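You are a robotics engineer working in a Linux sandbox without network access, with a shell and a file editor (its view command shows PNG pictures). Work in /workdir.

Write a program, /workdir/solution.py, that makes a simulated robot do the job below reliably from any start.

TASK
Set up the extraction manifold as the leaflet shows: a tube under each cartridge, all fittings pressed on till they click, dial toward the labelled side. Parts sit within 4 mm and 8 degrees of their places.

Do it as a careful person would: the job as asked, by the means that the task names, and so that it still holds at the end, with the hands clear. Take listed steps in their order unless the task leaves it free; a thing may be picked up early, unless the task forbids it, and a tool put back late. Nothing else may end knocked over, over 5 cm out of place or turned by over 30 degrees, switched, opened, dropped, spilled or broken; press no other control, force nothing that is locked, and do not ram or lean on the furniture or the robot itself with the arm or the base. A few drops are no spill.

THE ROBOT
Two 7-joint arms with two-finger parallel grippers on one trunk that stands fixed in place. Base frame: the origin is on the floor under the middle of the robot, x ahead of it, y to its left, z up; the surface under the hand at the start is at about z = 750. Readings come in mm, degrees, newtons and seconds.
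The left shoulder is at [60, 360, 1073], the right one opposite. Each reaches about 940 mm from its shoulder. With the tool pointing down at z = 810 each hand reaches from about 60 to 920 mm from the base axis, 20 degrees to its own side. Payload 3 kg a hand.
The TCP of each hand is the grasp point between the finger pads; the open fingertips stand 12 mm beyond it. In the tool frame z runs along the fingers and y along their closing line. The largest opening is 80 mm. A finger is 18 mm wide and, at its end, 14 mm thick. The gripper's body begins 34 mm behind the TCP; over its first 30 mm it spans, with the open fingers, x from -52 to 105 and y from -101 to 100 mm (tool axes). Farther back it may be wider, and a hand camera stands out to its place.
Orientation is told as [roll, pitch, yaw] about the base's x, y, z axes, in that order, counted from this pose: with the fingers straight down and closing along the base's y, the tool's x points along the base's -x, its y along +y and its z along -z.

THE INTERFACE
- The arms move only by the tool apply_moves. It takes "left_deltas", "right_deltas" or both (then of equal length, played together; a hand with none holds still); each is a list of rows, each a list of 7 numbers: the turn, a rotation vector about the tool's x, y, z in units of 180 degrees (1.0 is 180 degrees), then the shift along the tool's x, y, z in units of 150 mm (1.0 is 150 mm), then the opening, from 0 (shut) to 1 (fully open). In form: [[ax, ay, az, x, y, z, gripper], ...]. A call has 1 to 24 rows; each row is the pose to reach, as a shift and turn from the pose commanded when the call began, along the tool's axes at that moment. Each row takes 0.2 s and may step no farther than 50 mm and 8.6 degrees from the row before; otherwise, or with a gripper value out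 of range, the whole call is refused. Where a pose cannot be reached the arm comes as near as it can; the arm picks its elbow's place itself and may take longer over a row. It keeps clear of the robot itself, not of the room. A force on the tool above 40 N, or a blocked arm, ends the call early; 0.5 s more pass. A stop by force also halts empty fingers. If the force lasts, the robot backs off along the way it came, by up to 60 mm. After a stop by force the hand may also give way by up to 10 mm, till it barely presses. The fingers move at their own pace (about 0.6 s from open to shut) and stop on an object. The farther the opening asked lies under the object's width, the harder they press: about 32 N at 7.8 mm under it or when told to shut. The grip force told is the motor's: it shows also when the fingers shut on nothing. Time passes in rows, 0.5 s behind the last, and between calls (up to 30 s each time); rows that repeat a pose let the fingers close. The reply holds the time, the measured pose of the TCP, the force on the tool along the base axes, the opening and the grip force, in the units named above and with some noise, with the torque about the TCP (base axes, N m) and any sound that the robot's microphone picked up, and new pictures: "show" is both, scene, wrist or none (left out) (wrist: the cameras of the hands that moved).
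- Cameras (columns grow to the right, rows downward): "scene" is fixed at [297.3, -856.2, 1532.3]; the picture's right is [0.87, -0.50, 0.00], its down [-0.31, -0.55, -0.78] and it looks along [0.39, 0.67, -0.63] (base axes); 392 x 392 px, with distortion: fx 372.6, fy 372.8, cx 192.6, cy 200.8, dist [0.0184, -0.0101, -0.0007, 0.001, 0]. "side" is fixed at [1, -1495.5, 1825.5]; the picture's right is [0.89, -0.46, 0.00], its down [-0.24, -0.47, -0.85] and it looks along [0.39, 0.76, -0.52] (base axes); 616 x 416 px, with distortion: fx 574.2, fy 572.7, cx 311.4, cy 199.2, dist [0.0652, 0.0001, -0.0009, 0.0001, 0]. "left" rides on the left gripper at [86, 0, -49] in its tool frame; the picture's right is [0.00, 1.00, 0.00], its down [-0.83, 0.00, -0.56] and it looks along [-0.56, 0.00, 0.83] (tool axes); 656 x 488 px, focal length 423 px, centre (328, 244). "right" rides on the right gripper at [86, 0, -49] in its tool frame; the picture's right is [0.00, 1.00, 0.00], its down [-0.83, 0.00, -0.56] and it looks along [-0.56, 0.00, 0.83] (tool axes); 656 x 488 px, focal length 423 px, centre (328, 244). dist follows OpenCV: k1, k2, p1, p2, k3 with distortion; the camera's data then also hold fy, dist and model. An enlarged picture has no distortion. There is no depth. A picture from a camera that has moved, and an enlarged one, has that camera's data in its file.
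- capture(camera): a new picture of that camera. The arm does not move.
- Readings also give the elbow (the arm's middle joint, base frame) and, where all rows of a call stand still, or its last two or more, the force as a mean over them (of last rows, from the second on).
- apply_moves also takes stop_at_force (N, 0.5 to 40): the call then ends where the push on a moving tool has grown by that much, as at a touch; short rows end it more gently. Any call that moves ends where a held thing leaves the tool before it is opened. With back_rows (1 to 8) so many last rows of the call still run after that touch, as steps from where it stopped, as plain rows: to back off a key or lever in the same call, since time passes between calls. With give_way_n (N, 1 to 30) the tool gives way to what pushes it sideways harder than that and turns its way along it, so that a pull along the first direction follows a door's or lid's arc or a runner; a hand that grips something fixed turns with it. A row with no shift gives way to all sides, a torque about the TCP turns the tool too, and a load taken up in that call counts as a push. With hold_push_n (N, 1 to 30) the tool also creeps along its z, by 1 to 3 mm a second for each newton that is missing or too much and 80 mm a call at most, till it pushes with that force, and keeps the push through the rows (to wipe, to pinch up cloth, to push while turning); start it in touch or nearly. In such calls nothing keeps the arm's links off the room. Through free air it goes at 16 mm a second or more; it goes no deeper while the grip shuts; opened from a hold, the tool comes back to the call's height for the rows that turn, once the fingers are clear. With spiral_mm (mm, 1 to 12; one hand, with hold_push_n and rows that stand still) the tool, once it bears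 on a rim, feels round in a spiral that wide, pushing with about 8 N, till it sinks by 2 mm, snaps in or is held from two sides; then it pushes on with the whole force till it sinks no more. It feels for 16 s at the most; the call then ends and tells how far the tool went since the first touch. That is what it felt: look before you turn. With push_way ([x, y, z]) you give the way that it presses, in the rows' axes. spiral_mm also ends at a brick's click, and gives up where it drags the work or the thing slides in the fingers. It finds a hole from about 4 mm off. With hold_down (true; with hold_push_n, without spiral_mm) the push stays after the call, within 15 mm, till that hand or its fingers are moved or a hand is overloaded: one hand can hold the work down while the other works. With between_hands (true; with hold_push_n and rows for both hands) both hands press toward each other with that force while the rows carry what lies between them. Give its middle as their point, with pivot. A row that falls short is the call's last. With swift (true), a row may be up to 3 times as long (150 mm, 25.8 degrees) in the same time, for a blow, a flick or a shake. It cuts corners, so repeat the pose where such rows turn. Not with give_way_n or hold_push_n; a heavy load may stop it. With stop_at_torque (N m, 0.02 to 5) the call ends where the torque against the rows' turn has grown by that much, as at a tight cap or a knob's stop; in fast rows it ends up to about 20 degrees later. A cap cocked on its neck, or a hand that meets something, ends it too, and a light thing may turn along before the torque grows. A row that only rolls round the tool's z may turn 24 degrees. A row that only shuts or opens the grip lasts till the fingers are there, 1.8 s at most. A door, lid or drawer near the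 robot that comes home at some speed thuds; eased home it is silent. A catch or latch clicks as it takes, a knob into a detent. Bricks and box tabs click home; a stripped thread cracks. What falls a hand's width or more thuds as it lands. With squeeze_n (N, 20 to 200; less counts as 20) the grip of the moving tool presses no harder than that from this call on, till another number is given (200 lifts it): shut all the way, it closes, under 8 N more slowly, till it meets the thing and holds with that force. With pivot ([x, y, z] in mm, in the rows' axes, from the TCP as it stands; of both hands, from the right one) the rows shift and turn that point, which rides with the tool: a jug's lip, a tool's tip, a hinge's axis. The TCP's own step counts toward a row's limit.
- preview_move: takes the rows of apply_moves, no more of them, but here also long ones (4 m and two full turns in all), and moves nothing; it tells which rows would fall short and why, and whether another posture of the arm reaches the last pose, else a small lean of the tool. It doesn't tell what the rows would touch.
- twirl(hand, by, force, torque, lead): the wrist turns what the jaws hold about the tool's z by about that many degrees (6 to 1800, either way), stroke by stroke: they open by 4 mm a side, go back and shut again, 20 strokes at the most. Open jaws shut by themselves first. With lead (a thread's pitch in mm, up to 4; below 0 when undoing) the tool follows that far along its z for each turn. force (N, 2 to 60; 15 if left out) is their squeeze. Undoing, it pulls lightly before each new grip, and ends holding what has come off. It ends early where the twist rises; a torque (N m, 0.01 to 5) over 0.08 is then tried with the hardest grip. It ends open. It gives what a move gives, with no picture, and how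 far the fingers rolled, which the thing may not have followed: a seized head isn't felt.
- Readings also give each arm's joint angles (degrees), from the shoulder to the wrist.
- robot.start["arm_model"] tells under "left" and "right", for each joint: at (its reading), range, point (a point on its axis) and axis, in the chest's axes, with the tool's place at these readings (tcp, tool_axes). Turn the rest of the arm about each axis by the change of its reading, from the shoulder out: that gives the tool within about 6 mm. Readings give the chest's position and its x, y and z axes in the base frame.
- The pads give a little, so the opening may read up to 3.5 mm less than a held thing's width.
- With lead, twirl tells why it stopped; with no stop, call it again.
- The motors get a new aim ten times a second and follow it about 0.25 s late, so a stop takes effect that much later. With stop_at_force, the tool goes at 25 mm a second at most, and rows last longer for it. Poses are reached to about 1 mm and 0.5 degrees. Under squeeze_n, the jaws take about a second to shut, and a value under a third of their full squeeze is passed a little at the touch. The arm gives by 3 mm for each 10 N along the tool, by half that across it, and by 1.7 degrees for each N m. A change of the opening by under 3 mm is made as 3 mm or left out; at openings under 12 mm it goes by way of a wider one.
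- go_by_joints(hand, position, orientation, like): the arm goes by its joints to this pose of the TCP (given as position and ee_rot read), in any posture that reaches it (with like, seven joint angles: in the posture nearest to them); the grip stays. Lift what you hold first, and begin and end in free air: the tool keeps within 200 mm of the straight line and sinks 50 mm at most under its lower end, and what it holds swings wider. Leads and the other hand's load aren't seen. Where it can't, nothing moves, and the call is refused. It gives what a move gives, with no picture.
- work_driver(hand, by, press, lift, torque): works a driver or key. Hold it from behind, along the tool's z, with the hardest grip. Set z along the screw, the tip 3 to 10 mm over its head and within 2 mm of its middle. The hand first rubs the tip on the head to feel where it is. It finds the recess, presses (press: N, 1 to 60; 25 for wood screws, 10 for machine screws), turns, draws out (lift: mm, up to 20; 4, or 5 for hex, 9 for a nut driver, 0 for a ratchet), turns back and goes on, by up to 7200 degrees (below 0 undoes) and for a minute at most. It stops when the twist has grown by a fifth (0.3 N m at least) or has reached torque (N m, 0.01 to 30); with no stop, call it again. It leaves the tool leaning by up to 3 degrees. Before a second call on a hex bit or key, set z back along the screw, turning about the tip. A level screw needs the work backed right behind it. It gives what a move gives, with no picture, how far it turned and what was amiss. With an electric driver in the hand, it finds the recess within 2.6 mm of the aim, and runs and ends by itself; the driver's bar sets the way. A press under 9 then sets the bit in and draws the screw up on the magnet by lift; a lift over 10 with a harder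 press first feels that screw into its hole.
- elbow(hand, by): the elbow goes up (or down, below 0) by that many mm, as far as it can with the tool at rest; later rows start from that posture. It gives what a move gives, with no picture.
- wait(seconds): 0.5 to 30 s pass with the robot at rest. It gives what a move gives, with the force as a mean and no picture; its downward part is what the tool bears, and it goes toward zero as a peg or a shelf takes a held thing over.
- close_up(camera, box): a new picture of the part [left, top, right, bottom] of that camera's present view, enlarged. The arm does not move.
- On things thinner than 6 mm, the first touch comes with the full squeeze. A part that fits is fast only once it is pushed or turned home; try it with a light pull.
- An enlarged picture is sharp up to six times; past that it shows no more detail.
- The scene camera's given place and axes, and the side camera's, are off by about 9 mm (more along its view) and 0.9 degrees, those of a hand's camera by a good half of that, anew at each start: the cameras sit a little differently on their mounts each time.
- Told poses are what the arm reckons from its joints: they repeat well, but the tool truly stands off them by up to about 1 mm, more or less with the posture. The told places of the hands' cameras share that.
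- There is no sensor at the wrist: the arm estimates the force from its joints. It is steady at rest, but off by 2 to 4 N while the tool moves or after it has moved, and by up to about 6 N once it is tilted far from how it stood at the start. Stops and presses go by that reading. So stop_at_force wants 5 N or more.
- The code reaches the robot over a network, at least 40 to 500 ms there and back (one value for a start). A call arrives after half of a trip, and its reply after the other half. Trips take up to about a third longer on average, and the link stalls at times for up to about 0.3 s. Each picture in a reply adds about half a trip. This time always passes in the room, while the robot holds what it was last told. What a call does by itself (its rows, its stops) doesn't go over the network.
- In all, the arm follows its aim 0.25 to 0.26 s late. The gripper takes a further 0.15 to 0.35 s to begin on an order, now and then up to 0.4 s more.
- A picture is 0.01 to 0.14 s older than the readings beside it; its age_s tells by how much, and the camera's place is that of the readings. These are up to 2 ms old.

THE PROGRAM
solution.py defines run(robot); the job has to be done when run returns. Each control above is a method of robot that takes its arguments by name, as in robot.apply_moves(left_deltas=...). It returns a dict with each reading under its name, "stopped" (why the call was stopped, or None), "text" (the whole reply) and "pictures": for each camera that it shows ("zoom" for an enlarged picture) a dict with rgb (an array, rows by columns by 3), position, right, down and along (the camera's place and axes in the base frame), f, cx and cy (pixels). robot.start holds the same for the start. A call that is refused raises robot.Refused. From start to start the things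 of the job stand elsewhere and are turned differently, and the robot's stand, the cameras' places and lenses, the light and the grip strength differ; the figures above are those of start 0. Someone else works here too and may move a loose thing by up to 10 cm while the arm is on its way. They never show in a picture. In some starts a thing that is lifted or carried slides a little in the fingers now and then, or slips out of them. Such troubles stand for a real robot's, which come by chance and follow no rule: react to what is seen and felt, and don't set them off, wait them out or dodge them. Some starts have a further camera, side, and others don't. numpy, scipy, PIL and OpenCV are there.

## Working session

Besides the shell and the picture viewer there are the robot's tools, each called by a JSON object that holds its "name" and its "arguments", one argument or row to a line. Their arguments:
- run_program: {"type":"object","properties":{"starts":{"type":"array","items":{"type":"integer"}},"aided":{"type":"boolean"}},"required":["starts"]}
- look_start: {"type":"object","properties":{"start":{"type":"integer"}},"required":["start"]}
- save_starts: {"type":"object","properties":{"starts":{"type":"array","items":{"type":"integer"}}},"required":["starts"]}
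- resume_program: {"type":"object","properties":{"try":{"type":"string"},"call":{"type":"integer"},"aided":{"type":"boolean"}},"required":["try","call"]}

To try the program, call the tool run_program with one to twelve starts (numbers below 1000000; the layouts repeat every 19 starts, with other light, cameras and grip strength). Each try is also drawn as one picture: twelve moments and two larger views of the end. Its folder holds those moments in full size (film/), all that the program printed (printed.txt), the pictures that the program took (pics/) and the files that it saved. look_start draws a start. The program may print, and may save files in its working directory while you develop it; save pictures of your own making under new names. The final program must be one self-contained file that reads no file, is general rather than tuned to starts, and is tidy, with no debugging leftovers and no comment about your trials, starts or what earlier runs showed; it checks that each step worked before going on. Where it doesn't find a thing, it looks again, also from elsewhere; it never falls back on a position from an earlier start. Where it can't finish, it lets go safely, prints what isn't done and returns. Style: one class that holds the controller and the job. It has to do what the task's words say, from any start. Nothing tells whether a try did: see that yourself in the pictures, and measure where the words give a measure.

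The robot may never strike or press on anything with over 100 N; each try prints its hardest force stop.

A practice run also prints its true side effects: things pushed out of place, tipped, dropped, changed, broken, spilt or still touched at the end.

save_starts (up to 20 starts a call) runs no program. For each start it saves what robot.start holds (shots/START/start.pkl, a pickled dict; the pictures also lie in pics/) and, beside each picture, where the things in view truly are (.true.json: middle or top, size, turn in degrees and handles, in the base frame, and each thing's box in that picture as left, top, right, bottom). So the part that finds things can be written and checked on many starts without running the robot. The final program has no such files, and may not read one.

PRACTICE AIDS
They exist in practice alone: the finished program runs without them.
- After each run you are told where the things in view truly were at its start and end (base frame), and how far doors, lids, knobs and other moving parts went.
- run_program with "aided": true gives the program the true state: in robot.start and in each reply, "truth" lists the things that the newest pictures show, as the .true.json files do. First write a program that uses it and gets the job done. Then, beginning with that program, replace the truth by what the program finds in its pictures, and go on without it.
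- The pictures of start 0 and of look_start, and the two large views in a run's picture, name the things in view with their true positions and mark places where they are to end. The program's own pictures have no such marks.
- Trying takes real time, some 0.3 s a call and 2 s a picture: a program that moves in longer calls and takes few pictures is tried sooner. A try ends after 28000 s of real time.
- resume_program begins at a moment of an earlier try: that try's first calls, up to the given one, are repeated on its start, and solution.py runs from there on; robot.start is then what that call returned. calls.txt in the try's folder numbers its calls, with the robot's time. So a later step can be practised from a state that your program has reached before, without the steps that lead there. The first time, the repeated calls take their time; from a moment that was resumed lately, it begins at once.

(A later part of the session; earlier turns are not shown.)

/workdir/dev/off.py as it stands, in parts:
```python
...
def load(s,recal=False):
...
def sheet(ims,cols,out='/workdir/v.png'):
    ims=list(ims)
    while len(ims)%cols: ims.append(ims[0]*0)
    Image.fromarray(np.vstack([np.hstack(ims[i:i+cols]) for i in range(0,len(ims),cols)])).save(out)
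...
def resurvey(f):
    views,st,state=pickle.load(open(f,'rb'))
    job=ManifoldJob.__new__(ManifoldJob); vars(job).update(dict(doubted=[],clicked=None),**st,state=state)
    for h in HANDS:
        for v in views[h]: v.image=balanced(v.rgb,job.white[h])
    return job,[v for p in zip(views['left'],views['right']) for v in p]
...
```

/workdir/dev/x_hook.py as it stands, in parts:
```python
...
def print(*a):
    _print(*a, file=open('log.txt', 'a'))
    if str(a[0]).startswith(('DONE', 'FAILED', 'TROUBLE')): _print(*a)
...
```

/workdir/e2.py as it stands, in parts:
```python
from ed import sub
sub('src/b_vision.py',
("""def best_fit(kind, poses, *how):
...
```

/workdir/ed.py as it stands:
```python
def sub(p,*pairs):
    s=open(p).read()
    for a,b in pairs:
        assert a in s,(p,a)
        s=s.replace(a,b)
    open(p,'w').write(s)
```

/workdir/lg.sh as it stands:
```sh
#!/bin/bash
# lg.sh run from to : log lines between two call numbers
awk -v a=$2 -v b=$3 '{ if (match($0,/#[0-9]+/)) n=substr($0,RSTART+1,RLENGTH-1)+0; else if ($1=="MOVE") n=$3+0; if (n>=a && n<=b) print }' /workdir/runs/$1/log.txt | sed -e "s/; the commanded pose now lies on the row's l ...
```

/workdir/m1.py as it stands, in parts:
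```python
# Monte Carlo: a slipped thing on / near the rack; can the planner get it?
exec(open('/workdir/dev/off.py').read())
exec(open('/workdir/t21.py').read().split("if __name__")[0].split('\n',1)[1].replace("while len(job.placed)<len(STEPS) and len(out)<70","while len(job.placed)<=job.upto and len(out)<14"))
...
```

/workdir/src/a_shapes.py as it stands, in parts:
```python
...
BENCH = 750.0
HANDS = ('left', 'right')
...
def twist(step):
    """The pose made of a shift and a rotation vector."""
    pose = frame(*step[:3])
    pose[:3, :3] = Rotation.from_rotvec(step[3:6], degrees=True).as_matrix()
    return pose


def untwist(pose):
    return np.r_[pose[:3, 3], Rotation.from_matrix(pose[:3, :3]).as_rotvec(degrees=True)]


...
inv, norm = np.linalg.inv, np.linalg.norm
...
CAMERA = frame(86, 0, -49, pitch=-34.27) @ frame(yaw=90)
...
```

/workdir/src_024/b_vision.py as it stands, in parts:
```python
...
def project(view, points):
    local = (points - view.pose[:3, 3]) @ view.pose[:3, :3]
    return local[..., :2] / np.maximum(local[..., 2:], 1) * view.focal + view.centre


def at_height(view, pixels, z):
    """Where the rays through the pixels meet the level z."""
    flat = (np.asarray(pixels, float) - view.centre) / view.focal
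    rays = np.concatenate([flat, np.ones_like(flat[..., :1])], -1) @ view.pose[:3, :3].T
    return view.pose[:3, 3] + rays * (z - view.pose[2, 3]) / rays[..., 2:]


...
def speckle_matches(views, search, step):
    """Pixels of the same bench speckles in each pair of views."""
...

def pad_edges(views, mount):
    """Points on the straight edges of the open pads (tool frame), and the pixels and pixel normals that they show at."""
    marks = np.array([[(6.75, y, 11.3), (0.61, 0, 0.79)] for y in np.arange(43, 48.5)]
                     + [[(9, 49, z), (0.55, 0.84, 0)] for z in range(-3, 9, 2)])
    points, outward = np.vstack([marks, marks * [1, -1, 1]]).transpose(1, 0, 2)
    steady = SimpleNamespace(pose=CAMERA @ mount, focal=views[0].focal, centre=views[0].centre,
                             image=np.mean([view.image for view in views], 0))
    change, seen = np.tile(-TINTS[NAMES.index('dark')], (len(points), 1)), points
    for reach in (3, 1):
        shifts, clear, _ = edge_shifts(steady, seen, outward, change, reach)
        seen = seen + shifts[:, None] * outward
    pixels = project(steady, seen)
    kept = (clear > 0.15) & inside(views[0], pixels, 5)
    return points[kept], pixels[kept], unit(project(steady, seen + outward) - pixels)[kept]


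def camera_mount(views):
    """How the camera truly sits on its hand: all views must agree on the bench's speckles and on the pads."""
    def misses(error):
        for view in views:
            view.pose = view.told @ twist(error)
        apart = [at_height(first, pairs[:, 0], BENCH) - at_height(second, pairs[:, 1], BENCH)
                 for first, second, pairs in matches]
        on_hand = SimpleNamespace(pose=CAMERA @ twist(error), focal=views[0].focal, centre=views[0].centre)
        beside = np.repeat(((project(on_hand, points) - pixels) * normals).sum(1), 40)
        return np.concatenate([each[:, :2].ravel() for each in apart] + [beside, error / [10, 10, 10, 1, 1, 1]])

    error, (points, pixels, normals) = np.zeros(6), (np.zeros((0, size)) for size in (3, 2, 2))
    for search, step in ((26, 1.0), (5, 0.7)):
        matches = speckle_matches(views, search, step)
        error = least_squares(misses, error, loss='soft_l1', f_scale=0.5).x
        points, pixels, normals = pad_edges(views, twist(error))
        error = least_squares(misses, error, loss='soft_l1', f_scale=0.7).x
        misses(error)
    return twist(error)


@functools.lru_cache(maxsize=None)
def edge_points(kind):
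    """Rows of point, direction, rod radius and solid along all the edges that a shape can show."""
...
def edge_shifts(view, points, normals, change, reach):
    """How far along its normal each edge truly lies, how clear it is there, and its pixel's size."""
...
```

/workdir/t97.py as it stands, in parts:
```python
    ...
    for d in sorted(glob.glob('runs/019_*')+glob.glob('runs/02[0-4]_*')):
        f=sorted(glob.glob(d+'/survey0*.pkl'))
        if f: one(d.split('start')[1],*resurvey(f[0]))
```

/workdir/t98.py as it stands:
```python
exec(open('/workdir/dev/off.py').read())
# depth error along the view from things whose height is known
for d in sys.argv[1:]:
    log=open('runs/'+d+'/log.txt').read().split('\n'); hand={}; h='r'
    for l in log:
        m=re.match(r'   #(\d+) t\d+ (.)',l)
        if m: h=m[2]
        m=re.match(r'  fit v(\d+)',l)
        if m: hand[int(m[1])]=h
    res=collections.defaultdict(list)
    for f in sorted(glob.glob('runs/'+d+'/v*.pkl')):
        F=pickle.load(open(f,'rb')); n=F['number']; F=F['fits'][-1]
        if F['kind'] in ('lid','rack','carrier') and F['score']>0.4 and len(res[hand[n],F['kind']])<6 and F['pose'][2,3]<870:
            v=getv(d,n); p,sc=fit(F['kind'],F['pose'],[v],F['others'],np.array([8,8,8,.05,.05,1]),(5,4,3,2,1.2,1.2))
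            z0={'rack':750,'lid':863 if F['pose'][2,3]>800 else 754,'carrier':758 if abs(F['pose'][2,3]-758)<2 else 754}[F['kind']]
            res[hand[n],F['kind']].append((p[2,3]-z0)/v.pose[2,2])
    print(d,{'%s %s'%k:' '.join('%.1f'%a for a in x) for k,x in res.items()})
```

```bash
cd /workdir; export OMP_NUM_THREADS=1; cat > m2.py <<'P'
exec(open('/workdir/dev/off.py').read())
def one(tag,job,V):
    o=[]
    for k,h in enumerate(HANDS):
        W=V[k::2]; m=job.mount[h]
        for v in W: v.pose=v.told@m
        matches=speckle_matches(W,5,0.7); points,pixels,normals=pad_edges(W,m)
        def misses(e,slack):
            for v in W: v.pose=v.told@twist(e)
            on=SimpleNamespace(pose=CAMERA@twist(e),focal=W[0].focal,centre=W[0].centre)
            beside=np.repeat(((project(on,points*[1,1+e[6]/49,1])-pixels)*normals).sum(1),40)
            return np.concatenate([(at_height(a,p[:,0],BENCH)-at_height(b,p[:,1],BENCH))[:,:2].ravel() for a,b,p in matches]+[beside,e/[10,10,10,1,1,1,slack]])
        R=[least_squares(misses,np.r_[untwist(m),0],args=(s,),loss='soft_l1',f_scale=0.7).x for s in (0.001,0.15,0.3,0.6,10)]
        o.append('%s %5.1f d %s s %4.1f n%4d'%(h[0],R[0][2],' '.join('%4.1f'%(r[2]-R[0][2]) for r in R[1:]),R[-1][6],sum(len(p) for *_,p in matches)))
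    print('%4s'%tag,*o,sep=' | ',flush=True)
if sys.argv[1]=='a':
    for s in range(19): one(s,*load(s))
else:
    for d in sorted(glob.glob('runs/024_*')):
        f=sorted(glob.glob(d+'/survey0*.pkl'))
        if f: one(d.split('start')[1],*resurvey(f[0]))
P
(python m2.py a > o1.txt & python m2.py b > o2.txt; wait); cat o1.txt o2.txt
```

```text
   0 | l   7.4 d  0.6  0.7  0.8  0.8 s -0.5 n 450 | r  17.4 d -1.7 -1.8 -1.8 -1.8 s  1.3 n 695
   1 | l   1.7 d -0.0 -0.0 -0.1 -0.1 s  0.0 n 360 | r  -6.2 d  0.1  0.1  0.1  0.1 s -0.1 n 952
   2 | l   8.7 d -0.2 -0.3 -0.4 -0.4 s  0.2 n 528 | r   5.0 d  0.0  0.0  0.1  0.1 s -0.0 n 703
   3 | l   3.7 d  0.3  0.5  0.5  0.6 s -0.3 n 503 | r   0.8 d  0.1  0.1  0.2  0.2 s -0.1 n 694
   4 | l   4.4 d  0.1  0.1  0.2  0.2 s -0.1 n 344 | r  -4.2 d -1.3 -1.3 -1.4 -1.4 s  0.8 n 679
   5 | l  10.6 d  0.5  0.6  0.7  0.7 s -0.5 n 444 | r  -3.4 d -0.3 -0.4 -0.4 -0.4 s  0.2 n 700
   6 | l   4.5 d  0.5  0.6  0.7  0.7 s -0.4 n 442 | r  12.0 d -0.0 -0.1 -0.1 -0.1 s  0.0 n 633
   7 | l   6.3 d -1.1 -1.2 -1.3 -1.4 s  0.8 n 428 | r  -4.7 d -0.2 -0.2 -0.2 -0.2 s  0.1 n 986
   8 | l   4.8 d  0.1  0.2  0.2  0.2 s -0.1 n 443 | r   8.2 d -0.3 -0.3 -0.4 -0.4 s  0.2 n 794
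   9 | l   0.3 d -0.4 -0.4 -0.5 -0.5 s  0.3 n 517 | r  -6.7 d -1.0 -1.0 -1.0 -1.0 s  0.6 n1023
  10 | l   3.2 d  0.8  0.9  0.9  1.0 s -0.6 n 552 | r   2.4 d -0.6 -0.7 -0.7 -0.7 s  0.4 n 877
  11 | l   9.0 d  0.3  0.4  0.5  0.5 s -0.3 n 473 | r  -8.2 d  0.6  0.6  0.6  0.6 s -0.3 n 694
  12 | l   6.5 d  1.0  1.2  1.2  1.3 s -0.8 n 311 | r  -3.2 d -0.1 -0.2 -0.2 -0.2 s  0.1 n 481
  13 | l  -9.1 d -0.6 -0.7 -0.8 -0.8 s  0.4 n 566 | r   4.9 d -0.1 -0.1 -0.1 -0.1 s  0.1 n 773
  14 | l  -1.9 d -0.0 -0.1 -0.1 -0.1 s  0.0 n 491 | r   8.1 d  0.6  0.6  0.6  0.6 s -0.4 n 726
  15 | l  -6.0 d  0.5  0.6  0.7  0.7 s -0.4 n 554 | r  10.9 d -0.9 -0.9 -1.0 -1.0 s  0.6 n 584
  16 | l  -0.7 d -1.1 -1.2 -1.3 -1.3 s  0.8 n 540 | r  -5.3 d -0.2 -0.3 -0.3 -0.3 s  0.2 n 768
  17 | l  -2.5 d -0.0 -0.0 -0.0 -0.0 s  0.0 n 465 | r  -8.5 d -0.0 -0.1 -0.1 -0.1 s  0.0 n 893
  18 | l   3.4 d  0.6  0.7  0.8  0.8 s -0.5 n 465 | r  14.3 d -0.5 -0.6 -0.6 -0.6 s  0.4 n 696
 124 | l  -5.4 d  0.9  1.1  1.2  1.3 s -0.7 n 438 | r  -2.1 d  0.4  0.5  0.5  0.5 s -0.3 n 504
 125 | l   1.7 d  0.3  0.4  0.5  0.5 s -0.3 n 510 | r  -7.2 d -0.4 -0.5 -0.5 -0.5 s  0.3 n 524
 127 | l   4.1 d -0.9 -1.1 -1.3 -1.3 s  0.8 n 380 | r   6.9 d  0.5  0.6  0.7  0.7 s -0.5 n 446
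 128 | l  -8.1 d -1.9 -2.2 -2.3 -2.4 s  1.2 n 369 | r  -1.5 d -0.7 -0.8 -0.9 -0.9 s  0.5 n 404
 129 | l   0.7 d -0.3 -0.4 -0.5 -0.5 s  0.3 n 501 | r  -6.1 d -1.7 -1.8 -1.8 -1.9 s  1.0 n 521
 130 | l  -7.2 d  0.3  0.4  0.4  0.4 s -0.2 n 587 | r   6.4 d  0.7  0.8  0.8  0.8 s -0.5 n 881
 131 | l  -9.4 d -0.8 -0.9 -0.9 -1.0 s  0.5 n 453 | r -11.9 d -3.3 -3.3 -3.3 -3.3 s  1.7 n 959
 132 | l   7.4 d  0.5  0.6  0.6  0.7 s -0.4 n 477 | r   1.4 d -0.1 -0.1 -0.1 -0.1 s  0.0 n 792
 134 | l   7.2 d  0.1  0.2  0.3  0.3 s -0.2 n 270 | r -10.1 d -1.9 -2.0 -2.1 -2.1 s  1.1 n 462
```

```bash
cd /workdir; export OMP_NUM_THREADS=1; python t98.py 024_start{124,125,127,128,129,130,131,132,134} 2>&1 | cut -c1-260
```

```text
024_start124 {'r rack': '0.3 0.4 -1.6 -4.0 -1.0 -3.9', 'l rack': '4.8 10.7 1.1 -0.2 0.1 -0.6', 'r carrier': '-0.3 0.0', 'r lid': '0.0 -1.4 -1.5 -1.4 -1.4 -1.5'}
024_start125 {'l rack': '0.9 0.8 0.3 -5.0 -0.8', 'r carrier': '-0.3 -0.0', 'r lid': '0.2 -1.0 -5.9 -8.3 -1.2 -1.5', 'r rack': '-0.3 -3.0', 'l lid': '-1.1 -0.3'}
024_start127 {'r carrier': '-0.9 -0.9', 'r lid': '-1.3 -2.3 -2.3 -2.4 -2.1 -2.4', 'l rack': '-0.6 0.3 -0.5 -0.8 -3.5 -0.5', 'l lid': '-2.8'}
024_start128 {'l rack': '-0.6 -1.0 -1.3 -4.2 0.5 1.4', 'r carrier': '0.1 0.4', 'r lid': '0.9 -0.3 -0.8 -0.9 -0.8 -1.0'}
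024_start129 {'r carrier': '-0.5 -0.6', 'r lid': '-0.7 -1.8 -1.6 -1.4 -1.5 -1.1', 'r rack': '-4.6 -3.6 -4.0 -4.2', 'l lid': '-2.0 -1.9 -1.9 -2.0 -1.8 -2.1', 'l rack': '2.6 -3.2 1.7 -4.2 -0.4 -3.1'}
024_start130 {'l rack': '1.3 0.8 -1.6 -1.9 -1.4 -2.3', 'r carrier': '0.3 0.3', 'r lid': '0.2 -1.0 -0.6 -0.6 -1.4 -1.1', 'r rack': '-2.2 -2.1 -2.5 -7.2'}
024_start131 {'l rack': '1.6 0.4 -2.1 -0.8 -2.0 -1.9', 'r carrier': '3.3 3.4 3.3 3.3 3.4', 'r lid': '3.6 2.4 2.4 2.8 2.7 2.2', 'r rack': '1.9 -2.7'}
024_start132 {'r rack': '-1.3 -3.4 2.0 7.9 0.1 -2.3', 'r carrier': '0.5 0.3', 'l rack': '1.2 1.4 1.5 1.8 -4.8 -4.9', 'r lid': '0.8 -0.4 -0.5 -0.5 -0.3 -0.3'}
024_start134 {'r rack': '13.2 -1.1 1.5 -0.1 0.7 -0.3', 'r carrier': '0.3 0.4', 'r lid': '0.7 -0.5 -0.8 -0.5 -0.9 -0.6', 'l rack': '-2.2 -1.4 -2.3 -3.0 -1.7 -0.9'}
```

```bash
cd /workdir; export OMP_NUM_THREADS=1; cat runs/024_start131/pics/003_right.json; echo; grep -l dist runs/*/pics/00[0-3]_{left,right}.json | head; cat > m3.py <<'P'
exec(open('/workdir/dev/off.py').read())
def one(tag,job,V):
    o=[]
    for k,h in enumerate(HANDS):
        W=V[k::2]; m=job.mount[h]
        for v in W: v.pose=v.told@m
        matches=speckle_matches(W,5,0.7)
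        def und(p,e):
            q=(p-W[0].centre)/422.9; return W[0].centre+422.9*q*(1+e[6]/100*(q**2).sum(1,keepdims=True))
        def misses(e):
            for v in W: v.pose=v.told@twist(e)
            return np.concatenate([(at_height(a,und(p[:,0],e),BENCH)-at_height(b,und(p[:,1],e),BENCH))[:,:2].ravel() for a,b,p in matches])
        r=least_squares(misses,np.r_[untwist(m),0],loss='soft_l1',f_scale=0.5)
        o.append('%s %5.1f d %5.1f k1 %5.2f%%'%(h[0],untwist(m)[2],r.x[2]-untwist(m)[2],r.x[6]))
    print('%4s'%tag,*o,sep=' | ',flush=True)
for d in sorted(glob.glob('runs/024_start13*')):
    for f in sorted(glob.glob(d+'/survey0*.pkl'))[:3 if '131' in d else 1]: one(d.split('start')[1],*resurvey(f))
P
python m3.py
```

```text
{"position": [381.8, -420.5, 1167.2], "right": [-0.0016, 1.0, -0.0011], "down": [0.8686, 0.0019, 0.4955], "along": [0.4955, -0.0001, -0.8686], "f": 422.9, "cx": 328.0, "cy": 244.0, "age_s": 0.104}
 130 | l  -7.2 d  -0.0 k1 -0.49% | r   6.4 d   0.4 k1 -0.17%
 131 | l  -9.4 d  -0.7 k1 -0.20% | r -11.9 d  -3.9 k1  0.08%
 131 | l  -9.4 d  -1.8 k1 -1.15% | r -11.9 d  -3.1 k1 -0.11%
 131 | l  -9.4 d  -0.1 k1 -0.93% | r -11.9 d  -3.0 k1  0.10%
 132 | l   7.4 d   0.2 k1 -0.27% | r   1.6 d  -0.4 k1 -0.01%
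 134 | l   7.4 d  -3.5 k1 -0.01% | r  -9.7 d  -2.4 k1  0.48%
```

```bash
cd /workdir; cat t99.py
```

```text
exec(open('/workdir/dev/off.py').read())
ims=[]
for d in sys.argv[1:]:
    for f in sorted(glob.glob('runs/'+d+'/v*.pkl')):
        v=pickle.load(open(f,'rb'))
        F=[x for x in v['fits'] if x['kind']=='carrier' and x['axes'] is not None]
        if F:
            v=getv(d,v['number']); sc=3; im=cv2.resize(np.clip(v.rgb*1.6,0,255).astype(np.uint8),None,fx=sc,fy=sc,interpolation=cv2.INTER_CUBIC)
            o=2*abs((inv(v.tool)@v.hand[0][2])[1,3])-14; print(d,o)
            pts=np.array([(9,s*(o/2+y),z) for s in(-1,1) for y in (0,9) for z in range(-3,9,2)])
            for u in project(v,carry(v.tool,pts)): cv2.circle(im,tuple(np.round(((u+.5)*sc-.5)*8).astype(int).tolist()),12,(255,0,255),-1,cv2.LINE_AA,3)
            ims.append(im[::-1,::-1][:400,660:1340])
            break
sheet(ims,2)
```

```bash
cd /workdir; export OMP_NUM_THREADS=1; python - <<'P'
from ed import sub
sub('src/b_vision.py',
('''    """How the camera truly sits on its hand: all views must agree on the bench's speckles and on the pads."""
    def misses(error):
''','''    """How the camera truly sits on its hand: all views must agree on the bench's speckles and on the pads.

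    The pads' span tells its depth best, but is not believed where the speckles tell a quite different one.
    """
    def misses(error, span_slack):
'''),
('''        beside = np.repeat(((project(on_hand, points) - pixels) * normals).sum(1), 40)
        return np.concatenate([each[:, :2].ravel() for each in apart] + [beside, error / [10, 10, 10, 1, 1, 1]])

    error, (points, pixels, normals) = np.zeros(6), (np.zeros((0, size)) for size in (3, 2, 2))
''','''        beside = np.repeat(((project(on_hand, points * [1, 1 + error[6] / 100, 1]) - pixels) * normals).sum(1), 40)
        return np.concatenate([each[:, :2].ravel() for each in apart] + [beside, error / [10, 10, 10, 1, 1, 1, span_slack]])

    def solve(span_slack=0.002):
        return least_squares(misses, error, loss='soft_l1', f_scale=0.7, args=(span_slack,)).x

    error, (points, pixels, normals) = np.zeros(7), (np.zeros((0, size)) for size in (3, 2, 2))
'''),
('''        error = least_squares(misses, error, loss='soft_l1', f_scale=0.5).x
        points, pixels, normals = pad_edges(views, twist(error))
        error = least_squares(misses, error, loss='soft_l1', f_scale=0.7).x
        misses(error)
    return twist(error)
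''','''        error = solve()
        points, pixels, normals = pad_edges(views, twist(error))
        error = solve()
        misses(error, 1)
    by_speckles = solve(10)
    error = by_speckles if abs(by_speckles[2] - error[2]) > 2.5 else error
    misses(error, 1)
    return twist(error)
'''))
P
cat > m4.py <<'P'
exec(open('/workdir/dev/off.py').read())
def one(tag,job,V):
    o=[]
    for k,h in enumerate(HANDS):
        W=V[k::2]
        for v in W: v.pose=v.told
        o.append(str(untwist(camera_mount(W))-untwist(job.mount[h])))
    print(tag,*o,flush=True)
if sys.argv[1]=='a':
    for s in range(0,19,2): one(s,*load(s))
else:
    for d in sorted(glob.glob('runs/024_start13*')):
        f=sorted(glob.glob(d+'/survey0*.pkl'))
        if f: one(d.split('start')[1],*resurvey(f[0]))
P
(python m4.py a > o1.txt & python m4.py b > o2.txt; wait); cat o1.txt o2.txt;  W=190 ./lg.sh 024_start129 403 433 | cut -c1-190
```

```text
0 [-0.01 -0.   -0.   -0.    0.   -0.  ] [ 0.    0.   -0.01 -0.   -0.   -0.  ]
2 [-0.02  0.   -0.    0.    0.   -0.  ] [-0.01  0.   -0.    0.    0.   -0.  ]
4 [ 0.01 -0.01 -0.12 -0.   -0.    0.  ] [-0.01 -0.    0.01 -0.    0.   -0.  ]
6 [-0.02  0.01  0.02  0.    0.   -0.  ] [-0.   -0.    0.01 -0.   -0.    0.  ]
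8 [ 0.    0.    0.02  0.   -0.    0.  ] [-0.  0.  0.  0.  0.  0.]
10 [ 0.    0.    0.01  0.   -0.    0.  ] [ 0. -0. -0. -0. -0.  0.]
12 [ 0.69 -1.53 11.76 -0.17 -0.12  0.55] [ 0.  0.  0.  0. -0. -0.]
14 [ 0.    0.    0.01  0.   -0.    0.  ] [-0.01  0.    0.    0.    0.   -0.  ]
16 [ 0.    0.    0.02  0.   -0.    0.  ] [-0. -0.  0. -0.  0. -0.]
18 [-0.    0.    0.01  0.    0.   -0.  ] [-0.  0. -0.  0. -0.  0.]
130 [-0.05  0.06  0.01  0.02  0.02 -0.02] [-0.07 -0.04  0.01 -0.02  0.   -0.04]
131 [-0.11  0.02  0.01  0.01  0.01 -0.03] [ 0.18 -1.54 -3.31 -0.2  -0.02  0.05]
132 [-0.03 -0.01 -0.03 -0.01  0.01 -0.01] [ 0.03 -0.11 -0.22 -0.01 -0.02  0.03]
134 [-0.11 -0.2  -0.31 -0.06  0.03 -0.03] [ 0.04 -0.1  -0.46  0.   -0.01  0.05]
 #404 t720 l n24 {F24} p[627.7 -61.5 969. ] F[-2.2 0.7 2.4] o14.3 g28 stopped in row 24: FORCE {'heard': 'snap'}
 #405 t721 l n1 p[626.7 -61.5 967.8] F[-2. 0. -0.4] o37.4 g0 
 #406 t722 l n4 p[ 626.8 -60.7 1013.4] F[-2. -0.2 0.8] o37.4 g0 
 fit v407 cartridge 0.85 d[ 0.6 -0.3 0.5] r[ 0.1 -0.1 0.3]
MOVE call 407 t722 step 15: cartridge 5 right -167/51>30/-37 to rack [68. 42. 4.] cost 1.6 
 #408 t729 l n23 sw p[ 253.2 662.1 1097.7] F[-1.6 0.3 2.8] o37.4 g0 
 #409 t730 r n1 sw p[ 249.2 -679.4 1131.5] F[-0.4 1.7 -2.4] o26.0 g0 
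 joints [ 63.5 10.2 11.3 107. -62.6 52.8 -83. ] asked [ 69.6 9.9 4.6 107.1 -61. 51.9 -83.9]
 #410 t735 r go_by n0 p[ 334.9 255.1 1131.2] F[-0.2 -0.1 -1.1] o26.0 g0 
 #411 t736 r n9 sw p[ 334.6 255.2 1004.8] F[-0.5 -0.6 -0.9] o26.0 g0 
TROUBLE step 15 call 411 the right arm does not get there
 #412 t738 r n5 sw p[ 335.2 254.6 1135.2] F[ 0.2 -0.1 -1.7] o26.0 g0 
 joints [-55. -33.6 -3.6 141.5 -2. 72.3 -57.5] asked [-54.8 -33.8 -3.8 141.6 -2.2 72.1 -57.3]
 #413 t743 r go_by n0 p[ 250. -680. 1134.8] F[ 0.1 1.5 -1.3] o26.0 g0 
 #414 t744 r n1 sw p[ 250.2 -680.3 1100.5] F[ 0.4 1.1 -2.5] o26.0 g0 
 #415 t746 l n9 sw p[ 456.8 181.4 1130.3] F[-2.2 0. 0.4] o80.1 g0 
 #418 t750 l n5 sw p[ 539.2 360.9 1090.8] F[-1.9 0.6 1.3] o80.1 g0 
 #421 t753 l n5 sw p[ 596.1 117.2 1069.5] F[-2.9 0.3 0.5] o80.1 g0 
 #424 t757 l n10 sw p[ 549.1 61.2 1069.2] F[-1.3 -0.2 1.6] o80.1 g0 
 #427 t764 l n19 sw p[ 248.7 658.9 1100.1] F[-0.7 0.3 0.1] o80.1 g0 
 found {'tube': 5, 'cartridge': 5, 'stopcock': 5, 'plug': 1, 'gauge': 1, 'rack': 1, 'tank': 1, 'lid': 1, 'carrier': 1}
MOVE call 427 t764 step 15: cartridge 5 right -167/51>30/-38 to rack [68. 42. 4.] cost 2.9 
 #428 t767 r n4 sw p[ 532.2 -471.7 1206.2] F[-0.7 0.2 -2.8] o25.5 g0 
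 joints [ 62.9 7.4 12.6 100.9 -56.3 57.9 -92.1] asked [ 69.9 7.3 5.2 101. -55.6 57.4 -92.2]
 #429 t773 r go_by n0 p[ 335.1 255.8 1206.3] F[ 0.8 -0.1 -1.2] o25.5 g0 
 #430 t775 r n11 sw p[335. 256. 973.4] F[-0.5 0.1 -1.2] o25.5 g0 
TROUBLE step 15 call 430 the right arm does not get there
 #431 t777 r n6 sw p[ 334.8 255.3 1154. ] F[-0.9 0.4 -1.6] o25.5 g0 
 joints [-54.5 -33.9 -3.9 138.9 -2.3 75. -57. ] asked [-54.7 -34. -3.7 139.1 -2.2 74.9 -57.3]
 #432 t782 r go_by n0 p[ 250.2 -680.6 1153.8] F[-0.5 1. -1.3] o25.5 g0 
 #433 t783 r n2 sw p[ 249.9 -679.3 1099.8] F[-0.4 1.7 -1.2] o25.5 g0 
```

```bash
cd /workdir; export OMP_NUM_THREADS=1; cat > m5.py <<'P'
src=open('/workdir/dev/off.py').read()
exec(src)
code=open('src/b_vision.py').read()
code=code[code.index('def camera_mount'):code.index('@functools.lru_cache(maxsize=None)\ndef edge_points')]
code=code.replace("        misses(error, 1)\n","        misses(error, 1); print('  ',error,[len(m[2]) for m in matches],len(points))\n",1).replace("        points, pixels, normals = pad","        print('  a',error)\n        points, pixels, normals = pad").replace("    error = by_speckles if","    print('  s',by_speckles)\n    error = by_speckles if")
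exec(code)
job,V=load(12); W=V[0::2]; print(untwist(job.mount['left']))
for v in W: v.pose=v.told
camera_mount(W)
exec(code.replace('f_scale=0.7','f_scale=0.5'))
for v in W: v.pose=v.told
camera_mount(W)
sheet([v.rgb[::-1,::-1][::2,::2] for v in W],3)
P
python m5.py
```

```text
[-1.47 -0.67  7.45 -0.06  0.3   0.39]
  a [-1.71 -1.3  17.74 -0.08  0.34  0.59  0.  ]
   [-3.83 -3.51 15.86 -0.36  0.57  0.74 -0.  ] [55, 69, 46, 36, 79, 66, 41, 71, 37, 23] 8
  a [-3.36 -3.43 15.7  -0.4   0.48  1.06 -0.  ]
   [-0.64 -5.86 12.83 -0.68  0.14  1.07 -0.  ] [40, 33, 37, 17, 39, 44, 13, 22, 18] 8
  s [-0.78 -2.2  19.21 -0.23  0.18  0.94 -8.66]
  a [-1.75 -1.19 16.98 -0.07  0.34  0.59  0.  ]
   [-0.86 -1.62 10.06 -0.16  0.19  0.98 -0.  ] [55, 69, 46, 36, 79, 66, 41, 71, 37, 23] 10
  a [-0.79 -1.61 10.05 -0.18  0.17  1.02 -0.  ]
   [-1.48 -0.66  7.45 -0.06  0.31  0.38 -0.  ] [39, 44, 35, 23, 53, 43, 26, 29, 24, 8] 23
  s [-1.47  0.06  9.04  0.03  0.32  0.38 -2.02]
```

View /workdir/v.png

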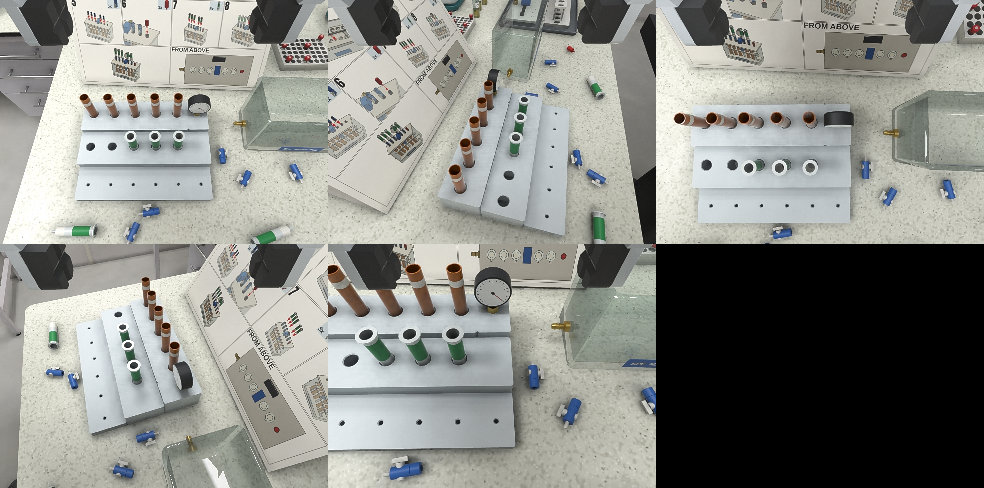

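```bash
cd /workdir; export OMP_NUM_THREADS=1; python - <<'P'
from ed import sub
sub('src/b_vision.py',
('def pad_edges(views, mount):','def pad_edges(views, mount, widest):'),
('    for reach in (3, 1):\n        shifts, clear, _ = edge_shifts(steady','    for reach in (widest, 1):\n        shifts, clear, _ = edge_shifts(steady'),
('''    def solve(span_slack=0.002):
        return least_squares(misses, error, loss='soft_l1', f_scale=0.7, args=(span_slack,)).x
''','''    def solve(scale, span_slack=0.002):
        found = least_squares(misses, error, loss='cauchy', f_scale=scale, args=(span_slack,)).x
        misses(found, span_slack)
        return found
'''),
('''    for search, step in ((26, 1.0), (5, 0.7)):
        matches = speckle_matches(views, search, step)
        error = solve()
        points, pixels, normals = pad_edges(views, twist(error))
        error = solve()
        misses(error, 1)
    by_speckles = solve(10)
    error = by_speckles if abs(by_speckles[2] - error[2]) > 2.5 else error
    misses(error, 1)
    return twist(error)
''','''    for search, step, scales in ((26, 1.0, (6, 3, 1.5)), (5, 0.7, (1, 0.7))):
        matches = speckle_matches(views, search, step)
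        for scale in scales:
            error = solve(scale)
            points, pixels, normals = pad_edges(views, twist(error), 2 + scale)
    by_speckles = solve(0.7, 10)
    return twist(solve(0.7, 10 if abs(by_speckles[2] - solve(0.7)[2]) > 2.5 else 0.002))
'''))
P
cat > m6.py <<'P'
exec(open('/workdir/dev/off.py').read())
C0=CAMERA.copy()
if sys.argv[1]=='old':
    code=open('src_024/b_vision.py').read(); exec(code[code.index('def pad_edges'):code.index('@functools.lru_cache(maxsize=None)\ndef edge_points')])
bad=0;n=0;t0=time.time();E=[]
for s in range(19):
    job,V=load(s)
    for k,h in enumerate(HANDS):
        W=V[k::2]; told=[v.told for v in W]; rng=np.random.default_rng(s*2+k)
        for rep in range(3):
            e=twist(rng.normal(0,1,6)*[3,3,8,.45,.45,.45]) if rep else job.mount[h]
            delta=job.mount[h]@inv(e); CAMERA=C0@delta
            for v,t in zip(W,told): v.told=v.pose=t@delta
            d=untwist(inv(e)@camera_mount(W)); n+=1; E.append(d)
            if norm(d[:3])>0.7: bad+=1; print(s,h,rep,untwist(e),d,flush=True)
print(sys.argv[1],bad,'of',n,'t %.1f'%((time.time()-t0)/n),np.median(np.abs(E),0))
P
(python m6.py old > o1.txt & python m6.py new > o2.txt; wait); cat o1.txt o2.txt
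```

```text
12 left 1 [ 4.05  1.03 -9.3  -0.08 -0.15 -0.1 ] [-9.81  3.74 23.32  0.53  1.48 -2.2 ]
old 1 of 114 t 1.3 [0. 0. 0. 0. 0. 0.]
0 left 2 [ 3.91  2.84 -5.63 -0.57 -0.28  0.02] [ 0.01  0.31  0.95  0.04  0.   -0.  ]
0 right 0 [ 1.32  1.76 17.38 -0.15 -0.08 -0.05] [ 0.07 -0.77 -2.14 -0.11  0.02 -0.02]
0 right 1 [ 1.04  2.46  2.64 -0.59  0.41  0.2 ] [ 0.07 -0.76 -2.13 -0.11  0.02 -0.02]
0 right 2 [-1.61  1.74  2.92  0.13  0.01  0.25] [ 0.07 -0.77 -2.13 -0.11  0.02 -0.02]
3 left 2 [ 1.96  4.49  2.32  0.25  0.08 -0.48] [ 0.12  0.27  0.64  0.03 -0.02  0.02]
5 left 1 [-3.31 -2.18 -6.25  0.12 -0.11  0.06] [0.01 0.26 0.68 0.03 0.   0.  ]
6 left 1 [-0.02  3.14  5.93  0.33  0.73 -0.54] [ 0.08  0.28  0.66  0.03 -0.01  0.01]
6 left 2 [-1.88 -3.96 -0.86  0.45 -0.01  0.22] [ 0.08  0.28  0.68  0.04 -0.01  0.01]
7 left 0 [-2.88  0.2   6.24 -0.36  0.16  0.03] [-0.04 -0.61 -1.67 -0.07 -0.    0.01]
7 left 2 [ 0.1   1.54  8.19 -0.4   1.19 -0.39] [-0.04 -0.6  -1.65 -0.07  0.    0.01]
10 left 1 [-1.08  3.61 11.17  0.14  0.19 -0.22] [-0.04  0.54  1.4   0.07  0.01 -0.01]
10 left 2 [-2.74 -2.7  -7.99  0.42 -0.03  0.06] [-0.04  0.54  1.4   0.07  0.01 -0.01]
12 left 0 [-1.47 -0.67  7.45 -0.06  0.3   0.39] [-0.08  0.5   1.08  0.06  0.02  0.01]
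12 left 1 [ 4.05  1.03 -9.3  -0.08 -0.15 -0.1 ] [-1.99  0.69  1.42  0.08  0.25 -0.11]
12 left 2 [ 1.79 -3.84  7.73 -0.51 -0.08  0.4 ] [-0.08  0.53  1.2   0.07  0.02  0.02]
14 right 2 [ 0.89 -0.15  4.54 -0.3  -0.16 -0.39] [ 0.03  0.33  0.74  0.05 -0.01  0.03]
15 right 1 [-1.19  0.79  4.86 -0.44  0.35  0.11] [-0.01 -0.37 -0.86 -0.05  0.    0.01]
15 right 2 [ 2.35  0.82  9.3  -0.42  0.8   0.54] [-0.   -0.37 -0.86 -0.05 -0.    0.01]
18 left 1 [-3.33 -0.86 -2.11 -0.11  0.5   0.06] [ 0.07  0.4   1.08  0.05 -0.01  0.01]
new 19 of 114 t 1.4 [0.02 0.01 0.03 0.   0.   0.01]
```

```bash
cd /workdir; export OMP_NUM_THREADS=1; python - <<'P'
from ed import sub
sub('src/b_vision.py',
('def misses(error, span_slack):','def misses(error, any_span):'),
('points * [1, 1 + error[6] / 100, 1]','points * [1, 1 + any_span * error[6] / 100, 1]'),
('[10, 10, 10, 1, 1, 1, span_slack]','[10, 10, 10, 1, 1, 1, 10]'),
('''    def solve(scale, span_slack=0.002):
        found = least_squares(misses, error, loss='cauchy', f_scale=scale, args=(span_slack,)).x
        misses(found, span_slack)
''','''    def solve(scale=0.7, any_span=False):
        found = least_squares(misses, error, loss='cauchy', f_scale=scale, args=(any_span,)).x
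        misses(found, any_span)
'''),
('''    by_speckles = solve(0.7, 10)
    return twist(solve(0.7, 10 if abs(by_speckles[2] - solve(0.7)[2]) > 2.5 else 0.002))
''','''    return twist(solve(any_span=abs(solve(any_span=True)[2] - solve()[2]) > 2.5))
'''))
P
sed -i 's/for rep in range(3):/for rep in range(int(sys.argv[2]),int(sys.argv[3])):/; s/rng=np.random.default_rng(s\*2+k)/rng=np.random.default_rng(s*2+k+1000*int(sys.argv[2]))/' m6.py
(python m6.py new 0 4 > o1.txt & python m6.py new 4 8 > o2.txt; wait); cat o1.txt o2.txt; python m4.py b
```

```text
12 left 0 [-1.47 -0.67  7.45 -0.06  0.3   0.39] [-0.1  -0.32 -1.06 -0.04  0.01  0.01]
12 left 1 [ 4.05  1.03 -9.3  -0.08 -0.15 -0.1 ] [-2.01  0.7   1.41  0.08  0.26 -0.11]
12 left 2 [ 1.79 -3.84  7.73 -0.51 -0.08  0.4 ] [-0.1  -0.31 -0.91 -0.04  0.01  0.01]
12 left 3 [ 1.99 -2.07 14.15  0.16 -0.43  0.02] [-0.13 -0.32 -1.07 -0.04  0.01  0.  ]
new 4 of 152 t 1.4 [0.02 0.01 0.03 0.   0.   0.01]
12 left 4 [ 0.26  4.48 -3.08 -0.33  0.76 -0.97] [-0.1  -0.32 -1.07 -0.04  0.01  0.01]
12 left 5 [ 1.75  1.97  5.88  0.8  -0.   -0.02] [-0.1  -0.3  -1.03 -0.03  0.01  0.01]
12 left 6 [-0.04  0.41  4.09  0.19 -0.28 -0.71] [-0.13 -0.32 -1.1  -0.04  0.01  0.  ]
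12 left 7 [ 0.81 -1.68  4.3  -0.52 -1.03  0.25] [-0.13 -0.32 -1.1  -0.04  0.01  0.  ]
new 4 of 152 t 1.4 [0.02 0.01 0.03 0.   0.   0.01]
130 [-0.06  0.06 -0.03  0.02  0.02 -0.02] [-0.08 -0.05 -0.02 -0.02  0.   -0.04]
131 [-0.11  0.03  0.    0.01  0.01 -0.04] [ 0.2  -1.56 -3.27 -0.21 -0.02  0.06]
132 [-0.01 -0.03 -0.08 -0.01 -0.   -0.  ] [ 0.03 -0.11 -0.21 -0.01 -0.02  0.03]
134 [-0.1  -0.2  -0.24 -0.06  0.03 -0.02] [ 0.03 -0.1  -0.41  0.   -0.    0.04]
```

```bash
cd /workdir; export OMP_NUM_THREADS=1; cat > m7.py <<'P'
exec(open('/workdir/dev/off.py').read())
C0=CAMERA.copy()
code=open('src/b_vision.py').read(); code=code[code.index('def pad_edges'):code.index('@functools.lru_cache(maxsize=None)\ndef edge_points')]
if sys.argv[1]=='b':
    code=code.replace('''    for search, step, scales in ((26, 1.0, (6, 3, 1.5)), (5, 0.7, (1, 0.7))):
        matches = speckle_matches(views, search, step)
        for scale in scales:
            error = solve(scale)
            points, pixels, normals = pad_edges(views, twist(error), 2 + scale)
''','''    for search, step, scales in ((26, 1.0, (6, 3, 1.5, 0.7)), (10, 1.0, (3, 1.5)), (5, 0.7, (1.5, 0.7))):
        matches = speckle_matches(views, search, step)
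        for scale in scales:
            error = solve(scale)
        points, pixels, normals = pad_edges(views, twist(error), 2 + scales[0] * 0.7)
''')
exec(code)
bad=0;n=0;t0=time.time()
for s,k in ((12,0),(12,0),(12,0),(1,0),(4,0),(7,0),(12,1),(0,1)):
    job,V=load(s); h=HANDS[k]
    W=V[k::2]; told=[v.told for v in W]; rng=np.random.default_rng(n); CAMERA=C0
    for v in W: v.pose=v.told
    m=camera_mount(W)
    for rep in range(20):
        e=twist(rng.normal(0,1,6)*[3,3,8,.45,.45,.45])
        delta=m@inv(e); CAMERA=C0@delta
        for v,t in zip(W,told): v.told=v.pose=t@delta
        d=untwist(inv(e)@camera_mount(W)); n+=1
        if norm(d[:3])>0.5: bad+=1; print(s,h,rep,untwist(e),d,flush=True)
print(sys.argv[1],bad,'of',n,'t %.1f'%((time.time()-t0)/n))
P
(python m7.py a > o1.txt & python m7.py b > o2.txt; wait); cat o1.txt o2.txt
```

```text
12 left 6 [ 1.31 -2.17 -4.91 -1.19  0.21  0.68] [ 3.08 -1.37 19.58 -0.12 -0.45  1.  ]
a 1 of 160 t 1.4
b 0 of 160 t 1.9
```

```bash
cd /workdir; export OMP_NUM_THREADS=1; python - <<'P'
from ed import sub
sub('src/b_vision.py',('''    for search, step, scales in ((26, 1.0, (6, 3, 1.5)), (5, 0.7, (1, 0.7))):
        matches = speckle_matches(views, search, step)
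        for scale in scales:
            error = solve(scale)
            points, pixels, normals = pad_edges(views, twist(error), 2 + scale)
''','''    for search, step, scales in ((26, 1.0, (6, 3, 1.5, 0.7)), (10, 1.0, (3, 1.5)), (5, 0.7, (1.5, 0.7))):
        matches = speckle_matches(views, search, step)
        for scale in scales:
            error = solve(scale)
        points, pixels, normals = pad_edges(views, twist(error), 2 + 0.7 * scales[0])
'''))
P
(python m6.py new 0 3 > o1.txt & python m6.py new 4 7 > o2.txt; wait); cat o1.txt o2.txt; W=200 ./lg.sh 024_start125 308 326 | cut -c1-200
```

```text
12 left 0 [-1.47 -0.67  7.45 -0.06  0.3   0.39] [-0.13 -0.32 -1.1  -0.04  0.01  0.  ]
12 left 1 [ 4.05  1.03 -9.3  -0.08 -0.15 -0.1 ] [-0.13 -0.32 -1.1  -0.04  0.01  0.  ]
12 left 2 [ 1.79 -3.84  7.73 -0.51 -0.08  0.4 ] [-0.13 -0.32 -1.1  -0.04  0.01  0.  ]
new 3 of 114 t 1.9 [0.02 0.01 0.03 0.   0.   0.01]
12 left 4 [ 0.26  4.48 -3.08 -0.33  0.76 -0.97] [-0.13 -0.32 -1.1  -0.04  0.01  0.  ]
12 left 5 [ 1.75  1.97  5.88  0.8  -0.   -0.02] [-0.13 -0.32 -1.1  -0.04  0.01  0.  ]
12 left 6 [-0.04  0.41  4.09  0.19 -0.28 -0.71] [-0.13 -0.32 -1.1  -0.04  0.01  0.  ]
new 3 of 114 t 1.9 [0.02 0.01 0.03 0.   0.   0.01]
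 #308 t548 r n6 sw p[503.5 31.1 844. ] F[-2.5 -0.4 0.5] o10.2 g31 
 fit v309 stopcock 0.30 d[-0.3 0.6 -0. ] r[ 0.6 -0.8 100.6]
 fit v309 stopcock 0.89 d[-5.6 -0.2 -3.3] r[ -2.5 8.8 -36.8]
 fit v309 stopcock 0.82 d[-0.6 -0.3 0. ] r[-0.2 -0.6 -0.8]
MOVE call 309 t548 step 11: stopcock 1 right 16/-39>115/-46r-4 to lid [ 0. -53. 20.] cost 0.2 
 #310 t551 r n8 sw p[ 504. 31.9 1103.5] F[-1.1 0.2 1.5] o10.2 g31 
 joints [ -3.5 12.2 3.6 102.6 42.5 86.1 -124.3] asked [ -4.4 12.2 4.7 102.4 42.2 86. -124. ]
 #311 t557 r go_by n0 p[ 620.9 -224.2 1103.9] F[-2.1 -0.1 0.5] o10.2 g31 
 #312 t559 r n4 sw p[ 622.1 -225.2 949.6] F[-3. 1.6 1.2] o10.2 g31 
 fit v313 stopcock 0.81 d[-0.1 -0.1 0.1] r[0. 0.2 0. ]
 fit v313 lid 0.57 d[-0.8 2.5 0.8] r[ 0. -0. -0.]
 #314 t560 r n2 p[ 620.8 -222. 935.4] F[-3.4 -0.3 0.8] o10.2 g31 
 fit v315 stopcock 0.80 d[-0.2 -0.4 -0.3] r[-0.6 0.2 -0.1]
 fit v315 lid 0.68 d[-0.8 2.4 1.2] r[ 0. -0. -0.]
 #316 t564 r n24 {F24} p[ 620.4 -222.3 931. ] F[-2.3 -0.2 3.1] o10.2 g31 stopped in row 13: FORCE 
 #317 t565 r n1 p[ 620.6 -222.3 933.1] F[-4. 0.3 2.1] o10.2 g31 
 #318 t570 r n24 {F34} p[ 625.7 -229.6 924.9] F[-3. 0. 1.8] o10.6 g31 stopped in row 22: FORCE 
 #319 t571 r n3 p[ 621. -222.2 935.2] F[-0.5 -0.9 0.1] o10.6 g31 
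 #320 t572 r n1 p[ 620.4 -222.1 946.8] F[-4.3 0.4 -0.3] o10.6 g31 
TROUBLE step 11 call 320 the stopcock does not go in
 #321 t573 r n1 p[ 620.5 -222.3 946.8] F[-4.4 0.4 -0.2] o10.6 g31 
 #322 t575 r n7 sw p[ 619.7 -223.2 1173.4] F[-3.8 -0.2 0.3] o10.6 g31 
 joints [ 145.4 40.8 -107.1 129.7 22.8 25.3 20.7] asked [ 145.7 40.1 -107.1 129.8 21.2 24.9 21.7]
 #323 t583 r go_by n0 p[ 500.6 32.2 1173.8] F[-0.1 3. -0.4] o10.6 g31 
 #324 t585 r n9 sw p[501.6 32. 846.7] F[-0.9 0.5 1. ] o10.6 g31 
 fit v325 stopcock 0.19 d[ 0.4 -0.6 -0.2] r[-1.1 -0.2 7.5]
 fit v325 stopcock 0.82 d[12.7 1.7 12.6] r[ 2.8 -32.6 2.9]
 fit v325 stopcock 0.74 d[-0.4 -0.1 -0.1] r[-0.3 0.5 -0. ]
 #326 t588 r n7 sw p[ 501.4 32.4 1062.4] F[-1.3 1.5 -1.4] o10.6 g31 
 refused go_by_joints it found no way there; nothing moved [ 34.7 -7.1 1.1 128.3 0.2 58.9 35.7]
 joints [ 82.6 15.5 -42. 132.4 12.2 34.6 30. ] asked [ 85.2 16.2 -44.6 132.4 13.6 34.5 29.1]
```

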